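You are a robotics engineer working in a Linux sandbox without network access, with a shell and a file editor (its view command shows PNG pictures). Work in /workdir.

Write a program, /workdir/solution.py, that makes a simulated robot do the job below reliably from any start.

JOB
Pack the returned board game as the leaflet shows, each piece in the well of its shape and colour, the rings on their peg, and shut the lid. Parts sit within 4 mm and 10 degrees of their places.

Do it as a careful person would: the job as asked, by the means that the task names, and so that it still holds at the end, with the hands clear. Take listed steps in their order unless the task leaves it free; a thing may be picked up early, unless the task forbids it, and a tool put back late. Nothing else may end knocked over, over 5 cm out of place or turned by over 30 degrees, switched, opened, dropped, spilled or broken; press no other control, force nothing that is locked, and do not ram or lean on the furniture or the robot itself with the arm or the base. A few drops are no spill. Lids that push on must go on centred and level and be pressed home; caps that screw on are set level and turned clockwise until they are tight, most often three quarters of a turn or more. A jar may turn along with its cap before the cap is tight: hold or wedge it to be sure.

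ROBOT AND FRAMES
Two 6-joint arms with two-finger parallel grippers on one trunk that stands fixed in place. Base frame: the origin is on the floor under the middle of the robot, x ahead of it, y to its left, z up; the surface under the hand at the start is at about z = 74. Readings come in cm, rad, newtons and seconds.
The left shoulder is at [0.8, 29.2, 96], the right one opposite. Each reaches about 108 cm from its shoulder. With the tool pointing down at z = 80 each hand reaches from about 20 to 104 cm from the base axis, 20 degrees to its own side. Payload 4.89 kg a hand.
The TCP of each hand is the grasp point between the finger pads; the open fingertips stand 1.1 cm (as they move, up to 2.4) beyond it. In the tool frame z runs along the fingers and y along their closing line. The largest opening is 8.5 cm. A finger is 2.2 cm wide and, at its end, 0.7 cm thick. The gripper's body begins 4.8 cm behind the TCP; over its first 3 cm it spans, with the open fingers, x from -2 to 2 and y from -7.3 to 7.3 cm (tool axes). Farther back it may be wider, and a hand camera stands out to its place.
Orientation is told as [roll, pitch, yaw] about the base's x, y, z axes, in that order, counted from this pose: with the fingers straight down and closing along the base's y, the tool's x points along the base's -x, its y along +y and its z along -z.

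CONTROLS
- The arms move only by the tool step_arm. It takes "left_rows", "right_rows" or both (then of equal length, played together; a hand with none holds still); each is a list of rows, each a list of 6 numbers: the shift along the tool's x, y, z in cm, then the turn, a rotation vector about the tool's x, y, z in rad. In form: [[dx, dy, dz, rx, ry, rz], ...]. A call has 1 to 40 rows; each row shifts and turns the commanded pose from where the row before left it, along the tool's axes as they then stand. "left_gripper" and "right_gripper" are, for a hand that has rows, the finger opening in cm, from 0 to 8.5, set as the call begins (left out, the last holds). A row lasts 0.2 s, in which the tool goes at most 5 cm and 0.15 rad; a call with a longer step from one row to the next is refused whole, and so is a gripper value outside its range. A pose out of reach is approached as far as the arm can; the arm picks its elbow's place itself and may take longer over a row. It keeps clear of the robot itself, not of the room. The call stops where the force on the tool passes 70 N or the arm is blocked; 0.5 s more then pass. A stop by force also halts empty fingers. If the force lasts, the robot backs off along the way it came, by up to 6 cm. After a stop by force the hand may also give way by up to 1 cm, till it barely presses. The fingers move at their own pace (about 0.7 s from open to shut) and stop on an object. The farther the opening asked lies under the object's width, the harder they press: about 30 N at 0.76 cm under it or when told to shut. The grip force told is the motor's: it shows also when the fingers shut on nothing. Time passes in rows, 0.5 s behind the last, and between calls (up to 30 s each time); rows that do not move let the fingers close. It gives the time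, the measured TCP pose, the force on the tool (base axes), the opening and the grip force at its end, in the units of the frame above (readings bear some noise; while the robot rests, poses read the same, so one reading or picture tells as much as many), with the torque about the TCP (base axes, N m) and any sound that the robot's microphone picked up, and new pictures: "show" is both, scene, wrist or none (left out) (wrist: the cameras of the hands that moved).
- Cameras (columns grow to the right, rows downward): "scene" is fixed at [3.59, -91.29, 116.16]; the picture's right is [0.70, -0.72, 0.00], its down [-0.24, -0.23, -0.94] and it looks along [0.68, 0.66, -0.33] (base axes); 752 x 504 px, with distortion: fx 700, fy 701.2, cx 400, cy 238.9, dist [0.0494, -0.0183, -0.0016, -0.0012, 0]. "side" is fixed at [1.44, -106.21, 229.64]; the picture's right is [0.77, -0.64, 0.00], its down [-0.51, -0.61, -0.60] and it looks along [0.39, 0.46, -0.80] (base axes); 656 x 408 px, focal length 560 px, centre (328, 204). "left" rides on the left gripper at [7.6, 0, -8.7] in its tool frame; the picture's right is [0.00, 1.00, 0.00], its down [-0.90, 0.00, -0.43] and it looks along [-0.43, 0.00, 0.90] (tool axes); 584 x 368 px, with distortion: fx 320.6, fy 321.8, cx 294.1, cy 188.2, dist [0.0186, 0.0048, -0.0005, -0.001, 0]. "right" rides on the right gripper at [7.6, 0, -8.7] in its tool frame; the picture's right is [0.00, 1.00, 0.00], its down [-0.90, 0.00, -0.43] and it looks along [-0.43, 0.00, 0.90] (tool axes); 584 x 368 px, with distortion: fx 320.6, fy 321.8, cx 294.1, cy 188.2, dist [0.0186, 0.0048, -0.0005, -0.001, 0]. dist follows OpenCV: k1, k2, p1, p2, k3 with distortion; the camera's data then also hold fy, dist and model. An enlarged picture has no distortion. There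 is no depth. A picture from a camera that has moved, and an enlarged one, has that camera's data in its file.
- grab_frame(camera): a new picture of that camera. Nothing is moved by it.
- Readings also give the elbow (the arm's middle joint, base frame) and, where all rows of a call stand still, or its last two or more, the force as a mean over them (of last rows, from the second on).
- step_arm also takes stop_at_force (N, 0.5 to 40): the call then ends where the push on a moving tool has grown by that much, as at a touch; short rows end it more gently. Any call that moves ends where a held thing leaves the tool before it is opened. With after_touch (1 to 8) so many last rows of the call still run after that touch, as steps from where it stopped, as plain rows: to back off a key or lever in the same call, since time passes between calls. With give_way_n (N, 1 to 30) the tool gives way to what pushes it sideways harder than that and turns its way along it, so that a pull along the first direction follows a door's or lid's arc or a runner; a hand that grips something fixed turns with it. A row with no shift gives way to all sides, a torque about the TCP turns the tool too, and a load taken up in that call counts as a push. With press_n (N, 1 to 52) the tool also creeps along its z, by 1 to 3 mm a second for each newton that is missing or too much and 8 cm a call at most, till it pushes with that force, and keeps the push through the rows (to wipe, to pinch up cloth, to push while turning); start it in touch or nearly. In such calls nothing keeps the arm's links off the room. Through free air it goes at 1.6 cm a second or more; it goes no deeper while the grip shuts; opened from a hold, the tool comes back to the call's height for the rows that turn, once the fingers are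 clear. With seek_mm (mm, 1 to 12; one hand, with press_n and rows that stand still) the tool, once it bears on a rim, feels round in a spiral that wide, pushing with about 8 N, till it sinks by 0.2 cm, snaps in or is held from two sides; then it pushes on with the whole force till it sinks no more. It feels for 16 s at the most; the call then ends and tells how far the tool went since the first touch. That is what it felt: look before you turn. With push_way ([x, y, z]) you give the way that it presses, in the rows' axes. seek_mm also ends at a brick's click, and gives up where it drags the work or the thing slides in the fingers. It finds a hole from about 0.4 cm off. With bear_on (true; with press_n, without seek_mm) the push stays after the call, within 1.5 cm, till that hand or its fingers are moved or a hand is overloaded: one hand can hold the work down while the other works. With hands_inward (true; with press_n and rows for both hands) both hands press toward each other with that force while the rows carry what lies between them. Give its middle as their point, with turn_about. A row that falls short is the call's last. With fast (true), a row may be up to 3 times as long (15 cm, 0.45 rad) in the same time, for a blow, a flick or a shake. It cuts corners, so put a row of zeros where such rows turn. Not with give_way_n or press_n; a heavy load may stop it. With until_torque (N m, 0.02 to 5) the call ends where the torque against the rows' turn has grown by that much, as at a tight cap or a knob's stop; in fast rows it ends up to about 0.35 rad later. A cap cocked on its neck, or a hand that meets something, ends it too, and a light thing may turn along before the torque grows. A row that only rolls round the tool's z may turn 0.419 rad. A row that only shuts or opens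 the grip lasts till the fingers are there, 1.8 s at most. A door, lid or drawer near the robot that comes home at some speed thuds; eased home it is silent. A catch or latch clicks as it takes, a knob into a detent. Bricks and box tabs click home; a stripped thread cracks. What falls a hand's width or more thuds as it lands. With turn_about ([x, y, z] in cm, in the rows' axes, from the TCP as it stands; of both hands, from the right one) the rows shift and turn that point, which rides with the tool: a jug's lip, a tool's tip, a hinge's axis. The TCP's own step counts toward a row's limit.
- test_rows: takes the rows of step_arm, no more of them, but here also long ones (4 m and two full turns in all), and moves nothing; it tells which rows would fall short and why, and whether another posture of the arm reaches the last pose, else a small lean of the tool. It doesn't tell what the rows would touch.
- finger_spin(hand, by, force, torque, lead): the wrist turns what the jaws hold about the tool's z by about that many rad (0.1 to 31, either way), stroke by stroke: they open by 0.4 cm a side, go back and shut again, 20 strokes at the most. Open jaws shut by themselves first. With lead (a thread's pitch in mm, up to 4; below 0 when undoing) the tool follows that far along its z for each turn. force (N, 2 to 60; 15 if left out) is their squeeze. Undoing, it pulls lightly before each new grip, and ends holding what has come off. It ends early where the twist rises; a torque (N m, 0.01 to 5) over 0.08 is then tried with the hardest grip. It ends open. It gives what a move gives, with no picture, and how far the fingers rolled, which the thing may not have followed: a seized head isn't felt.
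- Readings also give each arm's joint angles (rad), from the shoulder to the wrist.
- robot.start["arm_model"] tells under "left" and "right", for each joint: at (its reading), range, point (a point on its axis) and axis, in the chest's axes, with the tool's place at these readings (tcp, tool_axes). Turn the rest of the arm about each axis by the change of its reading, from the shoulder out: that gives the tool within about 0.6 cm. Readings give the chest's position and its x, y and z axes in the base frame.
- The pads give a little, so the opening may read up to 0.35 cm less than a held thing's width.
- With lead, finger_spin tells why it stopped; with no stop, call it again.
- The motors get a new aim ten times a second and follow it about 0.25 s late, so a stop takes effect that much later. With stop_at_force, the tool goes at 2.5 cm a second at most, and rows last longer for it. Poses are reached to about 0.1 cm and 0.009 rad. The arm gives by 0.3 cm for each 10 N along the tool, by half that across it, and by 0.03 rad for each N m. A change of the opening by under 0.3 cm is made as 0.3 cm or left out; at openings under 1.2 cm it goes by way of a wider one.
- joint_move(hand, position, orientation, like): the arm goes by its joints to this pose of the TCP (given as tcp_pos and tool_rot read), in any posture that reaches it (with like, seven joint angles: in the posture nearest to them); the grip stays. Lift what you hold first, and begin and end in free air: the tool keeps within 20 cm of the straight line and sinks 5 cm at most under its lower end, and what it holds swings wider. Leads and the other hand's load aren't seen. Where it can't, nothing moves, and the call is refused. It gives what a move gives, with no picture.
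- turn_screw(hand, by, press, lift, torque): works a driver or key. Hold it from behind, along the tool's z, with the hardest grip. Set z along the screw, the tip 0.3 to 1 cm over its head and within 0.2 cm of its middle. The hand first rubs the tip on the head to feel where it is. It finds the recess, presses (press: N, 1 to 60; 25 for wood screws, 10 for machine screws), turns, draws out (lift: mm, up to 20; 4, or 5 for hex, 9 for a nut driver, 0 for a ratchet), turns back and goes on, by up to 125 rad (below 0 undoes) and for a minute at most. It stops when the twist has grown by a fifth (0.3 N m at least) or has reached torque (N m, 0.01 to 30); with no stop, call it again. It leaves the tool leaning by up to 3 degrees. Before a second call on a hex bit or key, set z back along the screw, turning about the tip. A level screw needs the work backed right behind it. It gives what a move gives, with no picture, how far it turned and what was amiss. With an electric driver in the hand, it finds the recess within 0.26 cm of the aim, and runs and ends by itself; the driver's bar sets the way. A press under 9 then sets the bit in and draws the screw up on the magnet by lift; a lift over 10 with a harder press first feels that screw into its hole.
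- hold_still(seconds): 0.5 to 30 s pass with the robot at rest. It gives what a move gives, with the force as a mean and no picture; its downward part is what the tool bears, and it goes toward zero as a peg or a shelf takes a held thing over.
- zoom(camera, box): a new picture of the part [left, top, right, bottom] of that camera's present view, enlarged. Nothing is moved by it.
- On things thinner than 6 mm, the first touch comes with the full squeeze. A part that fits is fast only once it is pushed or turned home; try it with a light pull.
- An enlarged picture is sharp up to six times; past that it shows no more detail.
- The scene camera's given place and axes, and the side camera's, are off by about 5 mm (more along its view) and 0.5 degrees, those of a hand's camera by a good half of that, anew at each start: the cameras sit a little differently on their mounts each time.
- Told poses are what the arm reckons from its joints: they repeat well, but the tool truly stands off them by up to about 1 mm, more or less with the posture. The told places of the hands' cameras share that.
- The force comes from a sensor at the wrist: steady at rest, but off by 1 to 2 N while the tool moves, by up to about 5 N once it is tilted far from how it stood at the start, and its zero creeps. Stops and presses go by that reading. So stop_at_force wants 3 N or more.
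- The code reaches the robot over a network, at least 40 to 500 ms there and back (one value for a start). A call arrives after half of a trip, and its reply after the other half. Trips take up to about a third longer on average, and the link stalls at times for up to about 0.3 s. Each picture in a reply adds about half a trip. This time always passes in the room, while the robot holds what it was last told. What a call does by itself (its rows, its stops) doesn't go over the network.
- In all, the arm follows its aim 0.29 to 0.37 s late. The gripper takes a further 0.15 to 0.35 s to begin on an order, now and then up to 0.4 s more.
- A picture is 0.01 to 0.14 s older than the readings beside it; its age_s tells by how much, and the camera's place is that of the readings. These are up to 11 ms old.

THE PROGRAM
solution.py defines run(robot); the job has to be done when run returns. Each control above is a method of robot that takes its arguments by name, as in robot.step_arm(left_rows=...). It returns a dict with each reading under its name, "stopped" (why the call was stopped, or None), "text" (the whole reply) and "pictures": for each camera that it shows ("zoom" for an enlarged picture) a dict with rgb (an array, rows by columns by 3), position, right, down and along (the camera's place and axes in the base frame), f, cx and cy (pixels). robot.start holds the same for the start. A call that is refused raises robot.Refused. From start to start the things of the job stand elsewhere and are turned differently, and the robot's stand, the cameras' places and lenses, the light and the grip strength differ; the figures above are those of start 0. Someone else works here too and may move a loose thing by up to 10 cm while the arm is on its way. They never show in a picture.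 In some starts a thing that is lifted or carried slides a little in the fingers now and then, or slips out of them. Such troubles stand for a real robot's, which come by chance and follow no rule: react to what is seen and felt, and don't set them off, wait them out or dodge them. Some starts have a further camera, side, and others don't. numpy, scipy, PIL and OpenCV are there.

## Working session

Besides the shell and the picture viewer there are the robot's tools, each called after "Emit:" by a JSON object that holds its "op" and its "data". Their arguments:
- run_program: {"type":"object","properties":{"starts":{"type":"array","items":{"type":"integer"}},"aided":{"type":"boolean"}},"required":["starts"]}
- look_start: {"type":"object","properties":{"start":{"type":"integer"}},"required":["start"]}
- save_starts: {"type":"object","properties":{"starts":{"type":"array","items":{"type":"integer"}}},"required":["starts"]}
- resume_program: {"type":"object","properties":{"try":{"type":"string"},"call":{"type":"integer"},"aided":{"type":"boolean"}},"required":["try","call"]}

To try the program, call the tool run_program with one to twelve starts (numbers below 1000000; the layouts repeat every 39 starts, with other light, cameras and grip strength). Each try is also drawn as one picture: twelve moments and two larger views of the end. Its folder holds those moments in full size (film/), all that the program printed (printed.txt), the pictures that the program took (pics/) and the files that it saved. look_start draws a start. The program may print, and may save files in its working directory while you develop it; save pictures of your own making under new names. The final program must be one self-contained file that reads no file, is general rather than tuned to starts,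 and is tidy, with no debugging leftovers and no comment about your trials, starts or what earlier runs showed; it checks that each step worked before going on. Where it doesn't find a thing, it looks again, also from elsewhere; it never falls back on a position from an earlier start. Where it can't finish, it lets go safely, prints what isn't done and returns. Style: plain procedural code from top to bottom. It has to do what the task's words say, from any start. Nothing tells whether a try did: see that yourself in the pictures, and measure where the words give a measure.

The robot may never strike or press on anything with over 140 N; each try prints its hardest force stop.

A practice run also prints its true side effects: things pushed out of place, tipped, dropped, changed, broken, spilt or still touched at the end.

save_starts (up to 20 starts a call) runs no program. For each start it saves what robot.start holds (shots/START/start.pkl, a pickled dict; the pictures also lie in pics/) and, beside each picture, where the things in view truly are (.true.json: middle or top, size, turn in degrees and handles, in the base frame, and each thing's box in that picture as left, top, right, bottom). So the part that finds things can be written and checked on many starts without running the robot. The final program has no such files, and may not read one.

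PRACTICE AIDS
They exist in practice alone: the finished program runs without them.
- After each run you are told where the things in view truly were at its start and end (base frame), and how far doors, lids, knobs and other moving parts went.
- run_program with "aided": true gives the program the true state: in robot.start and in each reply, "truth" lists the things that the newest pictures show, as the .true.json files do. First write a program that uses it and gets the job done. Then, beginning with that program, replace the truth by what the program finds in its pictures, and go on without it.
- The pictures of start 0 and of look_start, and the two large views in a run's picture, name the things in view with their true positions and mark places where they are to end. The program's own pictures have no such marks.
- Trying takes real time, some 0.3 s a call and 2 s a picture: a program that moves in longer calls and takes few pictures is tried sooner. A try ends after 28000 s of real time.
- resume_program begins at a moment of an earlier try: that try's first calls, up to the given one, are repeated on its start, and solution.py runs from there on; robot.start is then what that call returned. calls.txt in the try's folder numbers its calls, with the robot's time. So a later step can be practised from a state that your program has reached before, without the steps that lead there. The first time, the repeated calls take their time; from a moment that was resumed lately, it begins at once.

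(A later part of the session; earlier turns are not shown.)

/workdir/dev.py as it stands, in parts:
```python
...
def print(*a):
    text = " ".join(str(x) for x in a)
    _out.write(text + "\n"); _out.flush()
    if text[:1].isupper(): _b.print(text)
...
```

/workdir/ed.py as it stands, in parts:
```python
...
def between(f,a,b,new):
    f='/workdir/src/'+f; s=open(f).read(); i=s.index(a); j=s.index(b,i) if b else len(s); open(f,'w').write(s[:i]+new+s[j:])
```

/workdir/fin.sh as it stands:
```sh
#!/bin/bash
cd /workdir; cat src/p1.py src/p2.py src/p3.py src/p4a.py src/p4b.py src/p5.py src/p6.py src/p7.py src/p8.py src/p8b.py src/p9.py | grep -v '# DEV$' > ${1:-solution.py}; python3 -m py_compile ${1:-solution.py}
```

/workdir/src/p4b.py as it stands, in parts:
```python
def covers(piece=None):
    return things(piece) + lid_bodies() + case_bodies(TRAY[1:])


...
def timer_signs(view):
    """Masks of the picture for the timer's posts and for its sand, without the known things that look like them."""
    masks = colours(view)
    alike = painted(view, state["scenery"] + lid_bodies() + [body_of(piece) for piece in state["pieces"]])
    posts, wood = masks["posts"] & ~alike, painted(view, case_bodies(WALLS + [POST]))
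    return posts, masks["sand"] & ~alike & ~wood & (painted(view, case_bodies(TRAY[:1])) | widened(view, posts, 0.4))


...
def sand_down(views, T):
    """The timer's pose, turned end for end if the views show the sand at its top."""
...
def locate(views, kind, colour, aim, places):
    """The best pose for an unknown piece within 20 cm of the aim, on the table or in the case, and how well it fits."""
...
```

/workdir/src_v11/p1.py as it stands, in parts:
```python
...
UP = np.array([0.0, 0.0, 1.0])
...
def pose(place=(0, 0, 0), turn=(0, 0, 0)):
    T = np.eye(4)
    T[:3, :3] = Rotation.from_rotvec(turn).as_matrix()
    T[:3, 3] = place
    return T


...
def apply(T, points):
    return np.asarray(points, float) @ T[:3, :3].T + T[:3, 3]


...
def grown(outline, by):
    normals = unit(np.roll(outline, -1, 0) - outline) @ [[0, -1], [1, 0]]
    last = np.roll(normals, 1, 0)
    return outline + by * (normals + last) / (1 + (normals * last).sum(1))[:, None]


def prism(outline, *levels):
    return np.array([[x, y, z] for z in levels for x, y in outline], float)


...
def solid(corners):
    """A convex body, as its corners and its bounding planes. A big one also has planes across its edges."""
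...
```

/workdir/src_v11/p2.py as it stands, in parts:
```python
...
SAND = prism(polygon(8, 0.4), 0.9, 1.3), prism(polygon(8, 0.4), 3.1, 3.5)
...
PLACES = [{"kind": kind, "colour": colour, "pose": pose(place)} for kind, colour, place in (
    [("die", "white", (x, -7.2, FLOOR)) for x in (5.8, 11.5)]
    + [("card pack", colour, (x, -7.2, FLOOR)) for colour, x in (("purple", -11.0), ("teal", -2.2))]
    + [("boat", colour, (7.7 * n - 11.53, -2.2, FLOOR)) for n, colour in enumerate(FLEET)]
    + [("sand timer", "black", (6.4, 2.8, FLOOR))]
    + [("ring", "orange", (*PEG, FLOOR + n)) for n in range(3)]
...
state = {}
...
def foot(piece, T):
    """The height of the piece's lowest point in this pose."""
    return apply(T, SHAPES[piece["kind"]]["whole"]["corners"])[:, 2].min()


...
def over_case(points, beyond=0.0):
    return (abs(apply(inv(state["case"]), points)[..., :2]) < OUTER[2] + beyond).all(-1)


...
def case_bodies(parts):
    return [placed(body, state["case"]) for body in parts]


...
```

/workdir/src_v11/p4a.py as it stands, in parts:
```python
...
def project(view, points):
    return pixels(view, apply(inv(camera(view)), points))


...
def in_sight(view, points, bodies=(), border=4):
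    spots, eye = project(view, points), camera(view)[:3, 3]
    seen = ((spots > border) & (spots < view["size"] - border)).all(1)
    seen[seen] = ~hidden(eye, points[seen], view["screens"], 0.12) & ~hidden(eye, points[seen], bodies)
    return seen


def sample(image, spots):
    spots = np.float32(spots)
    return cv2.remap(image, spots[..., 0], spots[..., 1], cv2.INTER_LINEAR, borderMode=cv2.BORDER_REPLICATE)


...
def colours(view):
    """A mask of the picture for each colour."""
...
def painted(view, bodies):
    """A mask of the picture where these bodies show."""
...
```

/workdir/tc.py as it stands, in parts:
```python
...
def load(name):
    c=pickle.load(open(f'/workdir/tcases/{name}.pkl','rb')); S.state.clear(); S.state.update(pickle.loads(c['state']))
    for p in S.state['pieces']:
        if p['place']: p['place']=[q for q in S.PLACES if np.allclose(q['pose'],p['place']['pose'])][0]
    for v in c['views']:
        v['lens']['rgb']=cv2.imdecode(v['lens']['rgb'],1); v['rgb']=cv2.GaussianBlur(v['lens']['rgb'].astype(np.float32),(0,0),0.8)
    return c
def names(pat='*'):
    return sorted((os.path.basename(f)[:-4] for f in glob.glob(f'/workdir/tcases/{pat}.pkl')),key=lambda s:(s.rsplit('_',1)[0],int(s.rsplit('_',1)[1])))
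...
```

View /workdir/v/a.png

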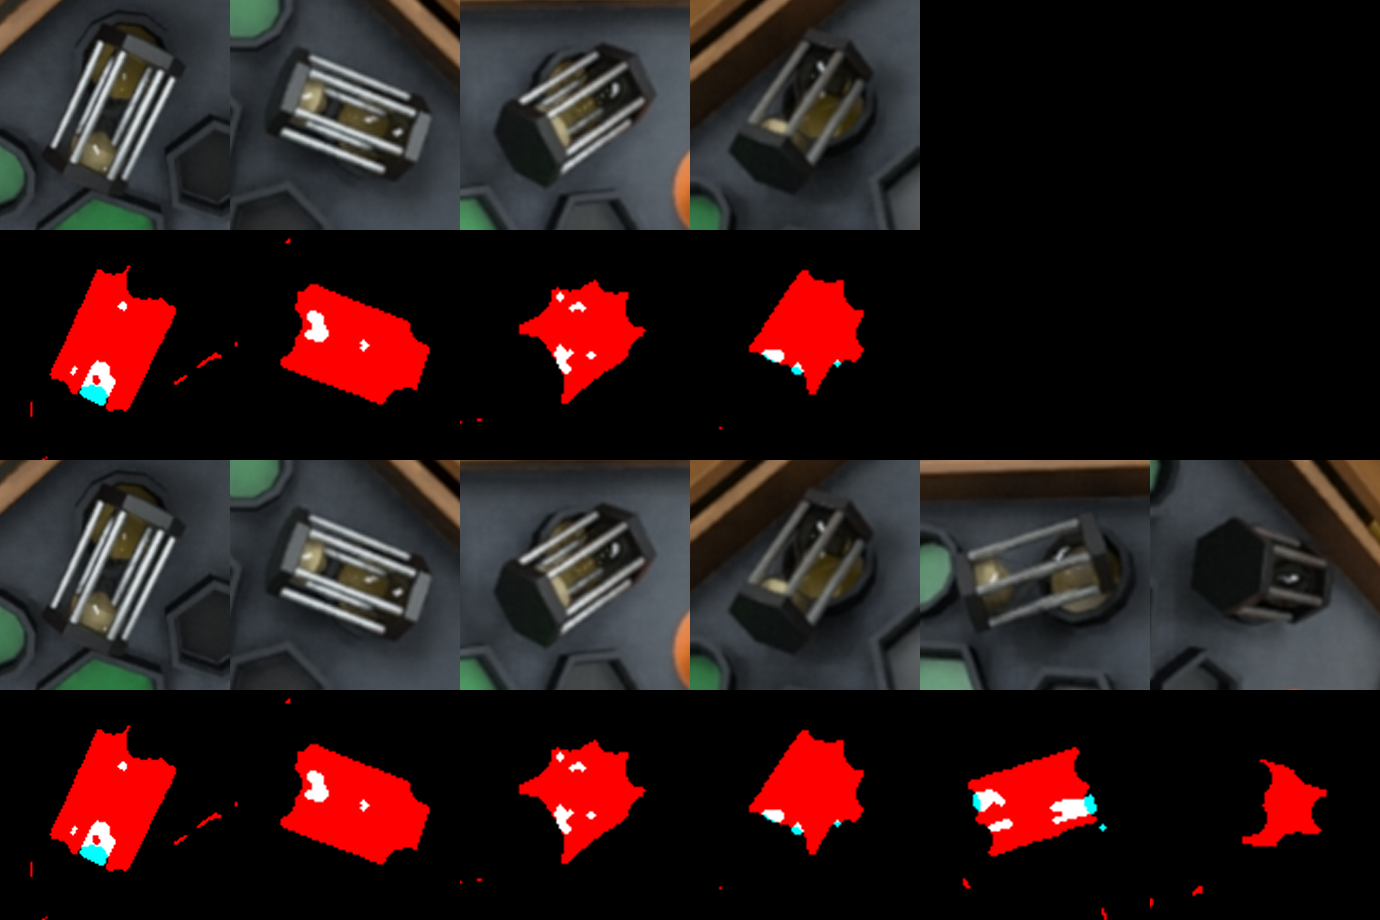

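```bash
cd /workdir && export OMP_NUM_THREADS=1 && cat > y11.py <<'EOF'
from tc import *
import multiprocessing as mp
def one(n):
    c=load(n); t=c['truth']
    if not t: return None
    p=np.array(t['centre']); T=c['T']; mid=S.apply(T,[0,0,2.2])
    if np.linalg.norm(mid-p)>0.4 or c['score']<0.3: return None
    tilt=np.degrees(np.arccos(np.clip(T[2,2],-1,1)))
    out=np.zeros((4,2))
    for v in c['views']:
        behind=S.painted(v,S.case_bodies([S.solid(S.prism(S.grown(o,0.1),0,S.FLOOR)) for own,o in S.WELLS if own in('yellow','orange')]))
        sm=S.timer_signs(v)[1]
        for end in (0,1):
            pts=S.apply(T,S.SAND[end]); px=S.project(v,pts)[None]; vis=S.in_sight(v,pts,S.covers())
            rgb=S.sample(v['rgb'],px)/S.state['tint'][v['hand']]
            hue,pur,light=cv2.cvtColor(rgb,cv2.COLOR_RGB2HSV)[0].T
            w=pur*(abs(hue-45)<20)*(pur<0.65)*vis
            b=S.sample(np.float32(behind),px).ravel()
            out[0,end]+=w.sum()
            out[1,end]+=(S.sample(np.float32(sm),px).ravel()*vis).sum()
            out[2,end]+=(w*light).sum()
            out[3,end]+=((1-0.7*b)*S.sample(np.float32(S.colours(v)['sand']),px).ravel()*vis).sum()
    return n,round(tilt),t['tilt'],S.over_case(p),out
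if __name__=='__main__':
    R=[r for r in mp.Pool(2).map(one,names(),4) if r]; pickle.dump(R,open('sand.pkl','wb')); print(len(R))
EOF
time python3 y11.py && python3 - <<'EOF'
import pickle,numpy as np
R=pickle.load(open('/workdir/sand.pkl','rb'))
for n,a,b,oc,o in R:
    m=(o[:,0]-o[:,1])/(o.sum(1)+1e-6)
    if m.min()<0.3 or abs(a-b)>8: print(n,a,b,oc,o.round(0).astype(int).tolist(),m.round(2))
EOF
```

```text
402
039_start1_3 91 101 True [[21, 4], [35, 0], [10, 1], [31, 0]] [0.67 1.   0.76 1.  ]
039_start1_20 84 101 True [[14, 1], [33, 0], [8, 0], [30, 0]] [0.84 1.   0.91 1.  ]
039_start1_21 91 101 True [[16, 1], [40, 0], [10, 1], [39, 0]] [0.84 1.   0.89 1.  ]
039_start1_39 91 90 False [[14, 8], [31, 1], [11, 3], [32, 1]] [0.29 0.94 0.6  0.94]
039_start108_6 61 81 True [[12, 0], [30, 0], [8, 0], [30, 0]] [1. 1. 1. 1.]
039_start108_7 61 81 True [[19, 0], [38, 0], [10, 0], [38, 0]] [1. 1. 1. 1.]
039_start108_8 46 100 True [[7, 1], [14, 0], [4, 0], [14, 0]] [0.85 1.   0.85 1.  ]
039_start2_3 95 104 True [[15, 0], [30, 0], [8, 0], [30, 0]] [0.94 1.   0.96 1.  ]
039_start3_2 118 102 True [[11, 0], [28, 0], [7, 0], [28, 0]] [0.93 1.   0.97 1.  ]
039_start3_9 100 90 True [[20, 1], [49, 0], [14, 0], [49, 0]] [0.88 1.   0.93 1.  ]
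039_start3_10 90 90 False [[13, 7], [34, 0], [9, 2], [34, 0]] [0.27 1.   0.67 1.  ]
039_start3_12 109 90 True [[14, 0], [37, 0], [9, 0], [37, 0]] [1. 1. 1. 1.]
039_start4_8 106 90 True [[12, 1], [28, 0], [8, 0], [28, 0]] [0.89 1.   0.97 1.  ]
039_start4_9 105 90 True [[18, 1], [45, 0], [13, 0], [45, 0]] [0.9  1.   0.98 1.  ]
039_start4_14 89 90 False [[11, 8], [30, 8], [7, 2], [30, 8]] [0.15 0.6  0.52 0.6 ]
039_start4_15 89 90 False [[19, 11], [49, 8], [13, 4], [49, 8]] [0.28 0.72 0.54 0.72]
039_start5_6 51 78 True [[13, 2], [27, 0], [10, 1], [34, 0]] [0.69 1.   0.85 1.  ]
039_start5_7 69 78 True [[19, 4], [36, 0], [13, 2], [45, 0]] [0.64 1.   0.77 1.  ]
039_start5_14 78 90 True [[9, 1], [17, 0], [5, 0], [17, 0]] [0.84 1.   0.86 1.  ]
039_start5_22 64 88 True [[13, 0], [28, 0], [8, 0], [33, 0]] [0.99 1.   0.99 1.  ]
039_start5_23 66 88 True [[16, 0], [32, 0], [10, 0], [38, 0]] [0.98 1.   0.99 1.  ]
039_start5_25 62 71 True [[23, 1], [53, 0], [15, 0], [49, 0]] [0.95 1.   0.96 1.  ]
039_start5_26 110 99 True [[19, 3], [46, 0], [12, 1], [46, 0]] [0.77 1.   0.87 1.  ]
039_start5_27 108 99 True [[23, 5], [60, 0], [14, 2], [60, 0]] [0.64 1.   0.79 1.  ]
039_start6_2 120 101 True [[12, 0], [30, 0], [8, 0], [30, 0]] [0.94 1.   0.96 1.  ]
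039_start7_4 78 108 True [[7, 6], [0, 9], [1, 3], [0, 9]] [ 0.06 -1.   -0.4  -1.  ]
039_start7_5 108 108 True [[13, 7], [28, 0], [9, 2], [28, 0]] [0.29 1.   0.68 1.  ]
039_start8_14 82 97 True [[10, 1], [28, 0], [7, 0], [20, 0]] [0.79 1.   0.88 1.  ]
039_start9_5 95 85 True [[18, 2], [43, 0], [13, 0], [43, 0]] [0.81 1.   0.94 1.  ]
039_start9_7 104 85 True [[17, 1], [42, 0], [11, 0], [41, 0]] [0.85 1.   0.95 1.  ]
040_start1_14 108 106 True [[7, 5], [15, 0], [5, 1], [15, 0]] [0.17 1.   0.58 1.  ]
040_start1_15 106 106 True [[13, 8], [26, 0], [8, 2], [26, 0]] [0.27 1.   0.63 1.  ]
040_start15_12 91 90 True [[14, 9], [32, 2], [9, 3], [29, 1]] [0.19 0.89 0.54 0.96]
040_start15_13 91 90 True [[20, 13], [46, 2], [13, 4], [40, 1]] [0.21 0.91 0.51 0.97]
040_start15_16 90 90 False [[10, 7], [17, 0], [7, 2], [17, 0]] [0.21 1.   0.52 1.  ]
040_start18_11 114 105 True [[10, 3], [20, 0], [6, 1], [20, 0]] [0.55 1.   0.78 1.  ]
040_start2_0 90 90 False [[15, 10], [30, 4], [8, 4], [30, 4]] [0.16 0.74 0.31 0.74]
040_start2_1 89 90 False [[23, 13], [52, 5], [14, 5], [52, 5]] [0.28 0.84 0.44 0.84]
040_start2_6 78 101 True [[13, 12], [0, 28], [5, 9], [0, 25]] [ 0.03 -1.   -0.25 -1.  ]
040_start2_7 79 101 True [[17, 15], [4, 35], [7, 11], [1, 31]] [ 0.04 -0.79 -0.24 -0.92]
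040_start2_10 0 180 True [[0, 0], [0, 0], [0, 0], [0, 0]] [0. 0. 0. 0.]
040_start2_12 0 180 True [[0, 0], [0, 0], [0, 0], [0, 0]] [0. 0. 0. 0.]
040_start2_13 0 180 True [[0, 0], [0, 0], [0, 0], [0, 0]] [1. 0. 1. 0.]
040_start31_14 91 90 False [[12, 7], [32, 0], [9, 2], [32, 0]] [0.28 1.   0.57 1.  ]
040_start36_2 71 70 True [[16, 13], [45, 1], [12, 7], [45, 0]] [0.12 0.97 0.24 0.98]
040_start7_10 90 90 False [[10, 6], [15, 0], [7, 2], [15, 0]] [0.24 1.   0.56 1.  ]
040_start9_12 91 90 False [[11, 8], [29, 2], [9, 3], [29, 2]] [0.14 0.87 0.51 0.87]
040_start9_13 90 90 False [[19, 10], [48, 2], [15, 4], [48, 2]] [0.29 0.92 0.57 0.92]
real	1m19.289s
user	2m28.955s
sys	0m5.150s
```

```bash
cd /workdir && python3 - <<'EOF'
import pickle,numpy as np
R=pickle.load(open('/workdir/sand.pkl','rb'))
up=[(round(o[1,0]),round(o[1,1]),n,oc) for n,a,b,oc,o in R if b<30]
print(len(up),sorted(up)[:8])
ly=[(round(o[1].max()),round(o[1].min()),n,oc) for n,a,b,oc,o in R if 30<=b<150]
print(len(ly),sorted(ly)[:8])
print([(n,a,b,o[1].round()) for n,a,b,oc,o in R if b>=150])
EOF
grep -n "sand_down\|timer" src/p4a.py src/p5.py src/p7.py src/p8b.py src/p2.py
```

```text
99 [(15, 0, '040_start23_14', np.False_), (16, 0, '040_start36_8', np.True_), (17, 0, '039_start4_0', np.False_), (18, 0, '039_start4_6', np.True_), (19, 0, '040_start6_16', np.True_), (20, 0, '039_start108_12', np.True_), (20, 0, '039_start5_0', np.True_), (20, 0, '040_start9_20', np.True_)]
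300 [(9, 0, '039_start7_4', np.True_), (13, 0, '040_start31_0', np.False_), (14, 0, '039_start108_8', np.True_), (14, 0, '040_start12_10', np.True_), (15, 0, '039_start1_40', np.False_), (15, 0, '039_start1_44', np.False_), (15, 0, '040_start1_14', np.True_), (15, 0, '040_start7_10', np.False_)]
[('040_start2_10', 0, 180, array([0., 0.])), ('040_start2_12', 0, 180, array([0., 0.])), ('040_start2_13', 0, 180, array([0., 0.]))]
src/p2.py:44:    "sand timer": shape(TIMER, [prism(TIMER, 0, 0.5), prism(TIMER, 3.9, 4.4)], "D6",
src/p2.py:68:    + [("sand timer", "black", (6.4, 2.8, FLOOR))]
```

```bash
cd /workdir && cat src/p7.py
```

```text
# ---------------------------------------------------------------- handling the pieces

def holding(hand):
    return state["reading"][hand + "_gripper_force"] > 6 and opening_of(hand) > 0.6


def feel(hand, goal, step, force=5):
    """Go straight to the goal in short rows, till the tool touches something. Tells whether the way was free."""
    a, b = stances_of(hand, np.array([tool(hand), goal]))
    return play_rows(hand, tools_at(np.linspace(a, b, int(span(a, b) / step) + 2)[1:]), stop_at_force=force)


def release(hand, opening):
    """Open the fingers, and rise to the height for carrying."""
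    piece, state["load"][hand] = state["load"][hand], None
    del piece["grasp"], piece["first grasp"]
    set_fingers(hand, opening)
    glide(hand, shifted(tool(hand), UP * max(0, CARRY - foot(piece, piece["pose"]))), 2)


def lose(hand):
    """The load has left the fingers: let it come to rest, and look where it went."""
    piece = state["load"][hand]
    print(f"The {piece['colour']} {piece['kind']} slipped out of the fingers.")
    print("   at", piece["pose"][:3, 3].round(1), apply(inv(state["case"]), piece["pose"][:3, 3]).round(1), state["reading"]["time_s"])  # DEV
    release(hand, opening_of(hand) + SNUG)
    state["reading"] = state["robot"].hold_still(seconds=4)
    examine_again(piece, [picture(hand)])


def fit_load(view, kind, T, spread):
    """The pose near T in which a gripped piece's edges fit the view, and the share of them that fit.

    The spreads count along and about upright axes whose y is the closing line.
    """
    y, place = view["tool"][:3, 1], view["tool"][:3, 3]
    T, _, support = refine([view], T, piece_marks(kind, lid_bodies()), spread, (0.25, 0.15, 0.1),
                           frame(y, unit(UP - y * y[2]), place))
    return T, support


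def take(piece, plan):
    """Have a close look at the piece, and take it up if the plan still suits. Tells whether it was gripped."""
    hand, grasp, width, opening = plan["hand"], plan["grasp"], plan["width"], plan["opening"]
    kind, planned = piece["kind"], piece["pose"]
    if not upright(planned) and piece["scale"] < EXAMINED:
        examine_again(piece)
        return False
    if not go(hand, shifted(planned, plan["lift"]) @ grasp, opening):
        print("   no way", state["reading"]["stopped"])  # DEV
        return False
    view = picture(hand)
    seen = any(piece is fresh for fresh in notice(view)) and standing(piece)
    if piece["score"]:
        T, support = fit_piece([view], piece, STANDING if standing(piece) else (0.2, 0.2, 0.02, 0.02, 0.02, 0.05))
        print("   fit", round(support, 2), seen, round(apart(T, piece["pose"])[0], 2))  # DEV
        if support > (0.35 if apart(T, piece["pose"])[0] < 0.1 else 0.5):
            piece["pose"] = T
        elif not seen and (standing(piece) or state["tries"] % 2):
            examine_again(piece, [view])
    shift, turn = apart(planned, piece["pose"])
    print("   take", hand, planned[:2, 3].round(1), round(piece["score"], 2), round(shift, 2), round(turn, 2), round(np.degrees(np.arccos(min(1, -tool(hand)[2, 2])))), round(plan["cost"], 1))  # DEV
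    goal, above = piece["pose"] @ grasp, shifted(piece["pose"], plan["lift"]) @ grasp
    if (not piece["score"] or piece["kind"] != kind or shift > 1 or turn > 0.25
            or clearance(hand, goal[None], opening, obstacles(hand, None, plan["short"]))[0] < -0.1):
        return False
    glide(hand, above)
    free = feel(hand, shifted(goal, 1.8 * unit(plan["lift"])), 0.5) and feel(hand, goal, 0.3)
    if free and apart(tool(hand), goal)[0] > 0.15:
        print("   off", (tool(hand) - goal)[:3, 3].round(2), links(hand, goal[None])[1].round(1))  # DEV
        feel(hand, goal, 0.1)
    if free or apart(tool(hand), goal)[0] < 1.5 * plan["short"]:
        print("   short", free, (tool(hand) - goal)[:3, 3].round(2), plan["short"]) if plan["short"] else 0  # DEV
        set_fingers(hand, width - 0.6)
    gripped = holding(hand) and abs(opening_of(hand) - width) < 0.35
    if gripped:
        grasp = grasp @ pose((inv(goal) @ tool(hand))[:3, 3] * [1, 0, 1])
        T, support = fit_load(picture(hand), kind, tool(hand) @ inv(grasp), (0.15, 0.06, 0, 0, 0.005, 0.01))
        print("   grip", round(support, 2), (inv(tool(hand)) @ T @ grasp)[:3, 3].round(2))  # DEV
        grasp = inv(T) @ tool(hand) if support > 0.5 else grasp
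        gripped = not over_case(middle_of(piece)) or feel(hand, shifted(tool(hand), 0.3 * plan["lift"]), 0.3, 4)
    if not gripped:
        print("   bad grip", str(state["reading"]["stopped"])[:30], state["reading"][hand + "_opening"], state["reading"][hand + "_gripper_force"], (tool(hand) - goal)[:3, 3].round(2))  # DEV
        set_fingers(hand, opening)
        glide(hand, above)
        if not standing(piece) or state["tries"] > 1:
            examine_again(piece)
        return False
    piece.update({"grasp": grasp, "first grasp": grasp, "place": None})
    state["load"][hand] = piece
    glide(hand, above, 2)
    return True


# How a load may have moved in the fingers: how unlikely that is, its shift, sag and pitch, and the spreads.
SLIDES = ([(0, (0, 0, 0), (0, 0.03, 0, 0, 0, 0.005))]
          + [(0.08, (0, sag, 0), (0, 0.03, 0.15, 0, 0.02, 0.005)) for sag in (0, 0.3, 0.6, 0.9)]
          + [(0.22, (x, 0, 0), (0.15, 0.03, 0, 0, 0.02, 0.005)) for x in (0, -0.35, 0.35)]
          + [(0.35, slide, (0.2, 0.06, 0.15, 0, 0.06, 0.01))
             for slide in grid((0, -0.4, 0.4), (0, 0.4, 0.9, -0.4), (0, -0.2, 0.2))])


def inspect_load(hand):
    """See how the load sits in the fingers, and where the case is."""
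    piece, view = state["load"][hand], picture(hand)
    best, merit = piece["pose"], 0.25
    log = []  # DEV
    for cost, (x, sag, pitch), spread in SLIDES:
        if merit + cost < 0.95:
            start = shifted(tool(hand), -sag * UP) @ pose((x, 0, 0), (0, pitch, 0)) @ inv(piece["grasp"])
            T, support = fit_load(view, piece["kind"], start, spread)
            log.append((cost, support))  # DEV
            support -= cost + 0.8 * apart(T, piece["pose"])[1]
            if support > merit:
                best, merit = T, support
    d = inv(tool(hand)) @ best @ piece["first grasp"]  # DEV
    print("   load", *[round(max(s for c, s in log if c == cost), 2) for cost in sorted({c for c, s in log})], d[:3, 3].round(2), turn_of(d).round(2))  # DEV
    piece["pose"], piece["grasp"] = best, inv(best) @ tool(hand)
    follow_case(view)


def slide_of(piece):
    """How far the load seems to have moved in the fingers since it was gripped."""
    return apart(piece["grasp"], piece["first grasp"])[0]


def insert(hand, seat, attempt):
    """Lower the load into its well or onto the peg, or raise it again if it isn't felt to go in.

    Returns by how much it went deeper than it had to, or None.
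    """
    piece = state["load"][hand]
    grasp, ring = piece["grasp"], piece["kind"] == "ring"
    entry = (PEG_TOP if ring else RIM) - seat[2, 3]
    aside = 0.13 * polygon(3, 1)[attempt % 3] * (attempt > 1)
    deep_enough = entry - (0.8 if ring else 0.25)

    def lower(height, step):
        goal = shifted(state["case"] @ seat, (*aside, height)) @ piece["grasp"]
        return feel(hand, goal, step, 4) and holding(hand)

    def error():
        return (inv(state["case"] @ seat) @ piece["pose"])[:3, 3]

    if lower(entry + 1.1, 0.5):
        inspect_load(hand)
        shift, turn = apart(grasp, piece["grasp"])
        if (shift < 0.6 and turn < 0.12 and not state["case lost"]
                and lower(entry + 0.6, 0.15) and lower(entry + 0.3, 0.15)):
            print("   entry", error().round(2))  # DEV
            lower(-0.5 - slide_of(piece), 0.15)
            for _ in range(3):
                if ring and holding(hand) and 0.45 < error()[2] < deep_enough:
                    lower(-0.5, 0.15)
            print("   down", str(state["reading"]["stopped"])[:17], error().round(2), round(slide_of(piece), 2))  # DEV
            if holding(hand) and error()[2] < deep_enough and norm(error()[:2]) < 0.7:
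                return deep_enough - error()[2]
    if holding(hand):
        glide(hand, raised(piece, piece["pose"]) @ piece["grasp"], 2)
    return None


def check_seat(piece, views):
    """Make sure that the piece is in its place; if the views don't show it clearly, have a closer look."""
    T, support = fit_piece(views, piece, IN_WELL)
    rival = max((fit_piece(views, piece, IN_WELL, start)[1] for start in cocked(piece["place"])), default=0)
    print("   seated", round(support, 2), round(rival, 2), (inv(piece["pose"]) @ T)[:2, 3].round(2), piece["kind"])  # DEV
    support *= sits_in(piece["place"], T)
    if (support < max(SHAPES[piece["kind"]]["sure"], rival + 0.04) and not examine_again(piece, views)
            and support > max(0.4, rival)):
        print("   kept")  # DEV
        state["pieces"].append({**piece, "pose": state["case"] @ piece["place"]["pose"]})


def deliver(plan, place):
    """Carry the load to the plan's goal, which is its place or a spot on the table, and set it down there.

    If it has slid so far in the fingers that the depth doesn't prove it home, it is looked at from more sides.
    """
    hand = plan["hand"]
    piece = state["load"][hand]
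    homeward = sits_in(place, plan["goal"])
    for attempt in range(9):
        if holding(hand):
            go(hand, raised(piece, plan["goal"]) @ piece["grasp"])
        if not holding(hand):
            return lose(hand)
        inspect_load(hand)
        held = [{**plan, "grasp": grasp, "lift": 0 * UP, "cost": cost}
                for grasp, cost in ((piece["grasp"], 0), (plan["grasp"], 9)) if apart(grasp, piece["grasp"])[0] < 0.4]
        again = transfer(piece, held, seats(place) if homeward else [plan["goal"]])
        state["blocked"] |= homeward and attempt > 4
        homeward = homeward and again is not None and not state["blocked"] and not state["case lost"]
        if not (again and (homeward or seen_free(again["goal"][:3, 3]))):
            again = relay(piece, held, place) or relay(piece, held, None)
            if not again:
                break
        plan = again
        above = raised(piece, plan["goal"]) @ piece["grasp"]
        if apart(above, tool(hand))[0] > 4 or apart(above, tool(hand))[1] > 0.4 or not glide(hand, above):
            continue
        if not homeward:
            feel(hand, shifted(plan["goal"], UP) @ piece["grasp"], 0.5)
            feel(hand, shifted(plan["goal"], -1.5 * UP) @ piece["grasp"], 0.15, 4)
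            if not holding(hand):
                return lose(hand)
            if foot(piece, piece["pose"]) > TABLE + 0.9 and attempt < 6:
                print("   occupied", piece["pose"][:3, 3].round(1))  # DEV
                state["unseen"] |= norm(state["cells"] - plan["goal"][:3, 3], axis=1) < 7
                glide(hand, above, 2)
                continue
            print("   relayed", piece["pose"][:3, 3].round(1), round(plan["goal"][2, 2], 1))  # DEV
            piece["pose"], piece["scale"] = plan["goal"], 1
            release(hand, plan["width"] + SNUG)
            return standing(piece) or examine_again(piece)
        seat = inv(state["case"]) @ plan["goal"]
        margin = insert(hand, seat, attempt)
        if margin:
            piece["place"], piece["pose"], doubt = place, state["case"] @ seat, margin < slide_of(piece)
            print("   doubt") if doubt else 0  # DEV
            release(hand, plan["width"] + SNUG)
            views, aim = [picture(hand)], middle_of(piece) + 2.5 * UP
            views += close_views(aim, aim + prism(polygon(12, 4), -2), 2, before=views) if doubt else []
            for view in views:
                follow_case(view)
            return check_seat(piece, views)
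    print("STUCK")  # DEV
    feel(hand, shifted(tool(hand), (TABLE - foot(piece, piece["pose"])) * UP), 0.3, 4)
    release(hand, plan["width"] + SNUG)
    return examine_again(piece)


def best_plan(place):
    """A piece for this place, and the plan to put it there or else on a handier spot."""
    options = [(piece, picks(piece)) for piece in loose(place)]
    plans = [(piece, transfer(piece, ways, seats(place))) for piece, ways in options]
    if not any(plan for _, plan in plans):
        plans = [(piece, relay(piece, ways, place)) for piece, ways in options]
    return min((pair for pair in plans if pair[1]), default=(None, None),
               key=lambda pair: pair[1]["cost"] - 10 * min(pair[0]["score"], 0.6))
```

```bash
cd /workdir && export OMP_NUM_THREADS=1 && python3 - <<'EOF'
from ed import *
between('p4b.py','def sand_down','def locate','''def sand_down(views, T):
    """The timer's pose, turned end for end unless the views show the sand at its foot."""
    counts = np.zeros(2)
    for view in views:
        sand = np.float32(timer_signs(view)[1])
        for end, points in enumerate(apply(T, heap) for heap in SAND):
            counts[end] += (sample(sand, project(view, points)[None]) * in_sight(view, points, covers())).sum()
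    print("   sand", counts.round(1))  # DEV
    return T if counts[0] > counts[1] else T @ pose(4.4 * UP, (np.pi, 0, 0))


''')
EOF
sed -n 168,192p src/p4b.py; cat ed.py; python3 - <<'EOF'
import os; os.chdir('/workdir')
from tc import *
for n in ['040_start2_6','040_start2_7','039_start7_4','040_start2_5','040_start36_2','040_start2_13']:
    c=load(n); T,s=S.locate(c['views'],'sand timer','black',c['aim'],[S.PLACES[8]]); print(n,round(s,2),round(np.degrees(np.arccos(np.clip(T[2,2],-1,1)))),c['truth']['tilt'])
EOF
```

```text
    for start, spread, bonus in trials:
        T, support = fit_piece(views, {"kind": kind, "pose": start}, spread)
        score = merit(T) + support + bonus - 0.8 * (not plausible(kind, T))
        fits.append((score + support * (kind == "sand timer"), T, score))
    _, T, score = max(fits, key=lambda fit: fit[0])
    return settled(kind, T), score / 2


def sand_down(views, T):
    """The timer's pose, turned end for end unless the views show the sand at its foot."""
    counts = np.zeros(2)
    for view in views:
        sand = np.float32(timer_signs(view)[1])
        for end, points in enumerate(apply(T, heap) for heap in SAND):
            counts[end] += (sample(sand, project(view, points)[None]) * in_sight(view, points, covers())).sum()
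    print("   sand", counts.round(1))  # DEV
    return T if counts[0] > counts[1] else T @ pose(4.4 * UP, (np.pi, 0, 0))


def locate(views, kind, colour, aim, places):
    """The best pose for an unknown piece within 20 cm of the aim, on the table or in the case, and how well it fits."""
    cells = np.r_[aim[:2] - 20, TABLE + 0.5] + 0.5 * grid(range(80), range(80), range(10))
    votes = evidence(views, colour, cells).sum(0)
    votes = (votes.max(0) if colour == "black" else votes[0]).clip(0) ** 2 * ~taken_up(cells)
    votes = uniform_filter(votes.reshape(80, 80, 10), 3).ravel() / (1 + norm(cells - aim, axis=1) / 20)
def sub(f,a,b,n=1):
    f='/workdir/src/'+f; s=open(f).read(); assert s.count(a)>=1,(f,a); assert n==0 or s.count(a)==n,(f,a,s.count(a)); open(f,'w').write(s.replace(a,b))
def between(f,a,b,new):
    f='/workdir/src/'+f; s=open(f).read(); i=s.index(a); j=s.index(b,i) if b else len(s); open(f,'w').write(s[:i]+new+s[j:])
040_start2_6 0.7 102 101
040_start2_7 0.69 101 101
039_start7_4 0.69 108 108
040_start2_5 0.54 0 0
040_start36_2 0.73 71 70
040_start2_13 0.35 180 180
```

```bash
cd /workdir && cp -r src src_v12 && ./fin.sh && python3 lint.py solution.py && cp solution.py final_041.py && grep -n "DEV\|truth\|pickle\|open(" solution.py | head; python3 -c "import ast;ast.parse(open('solution.py').read())"
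```

```text
UNDEFINED play_rows refusal
2287 lines
```

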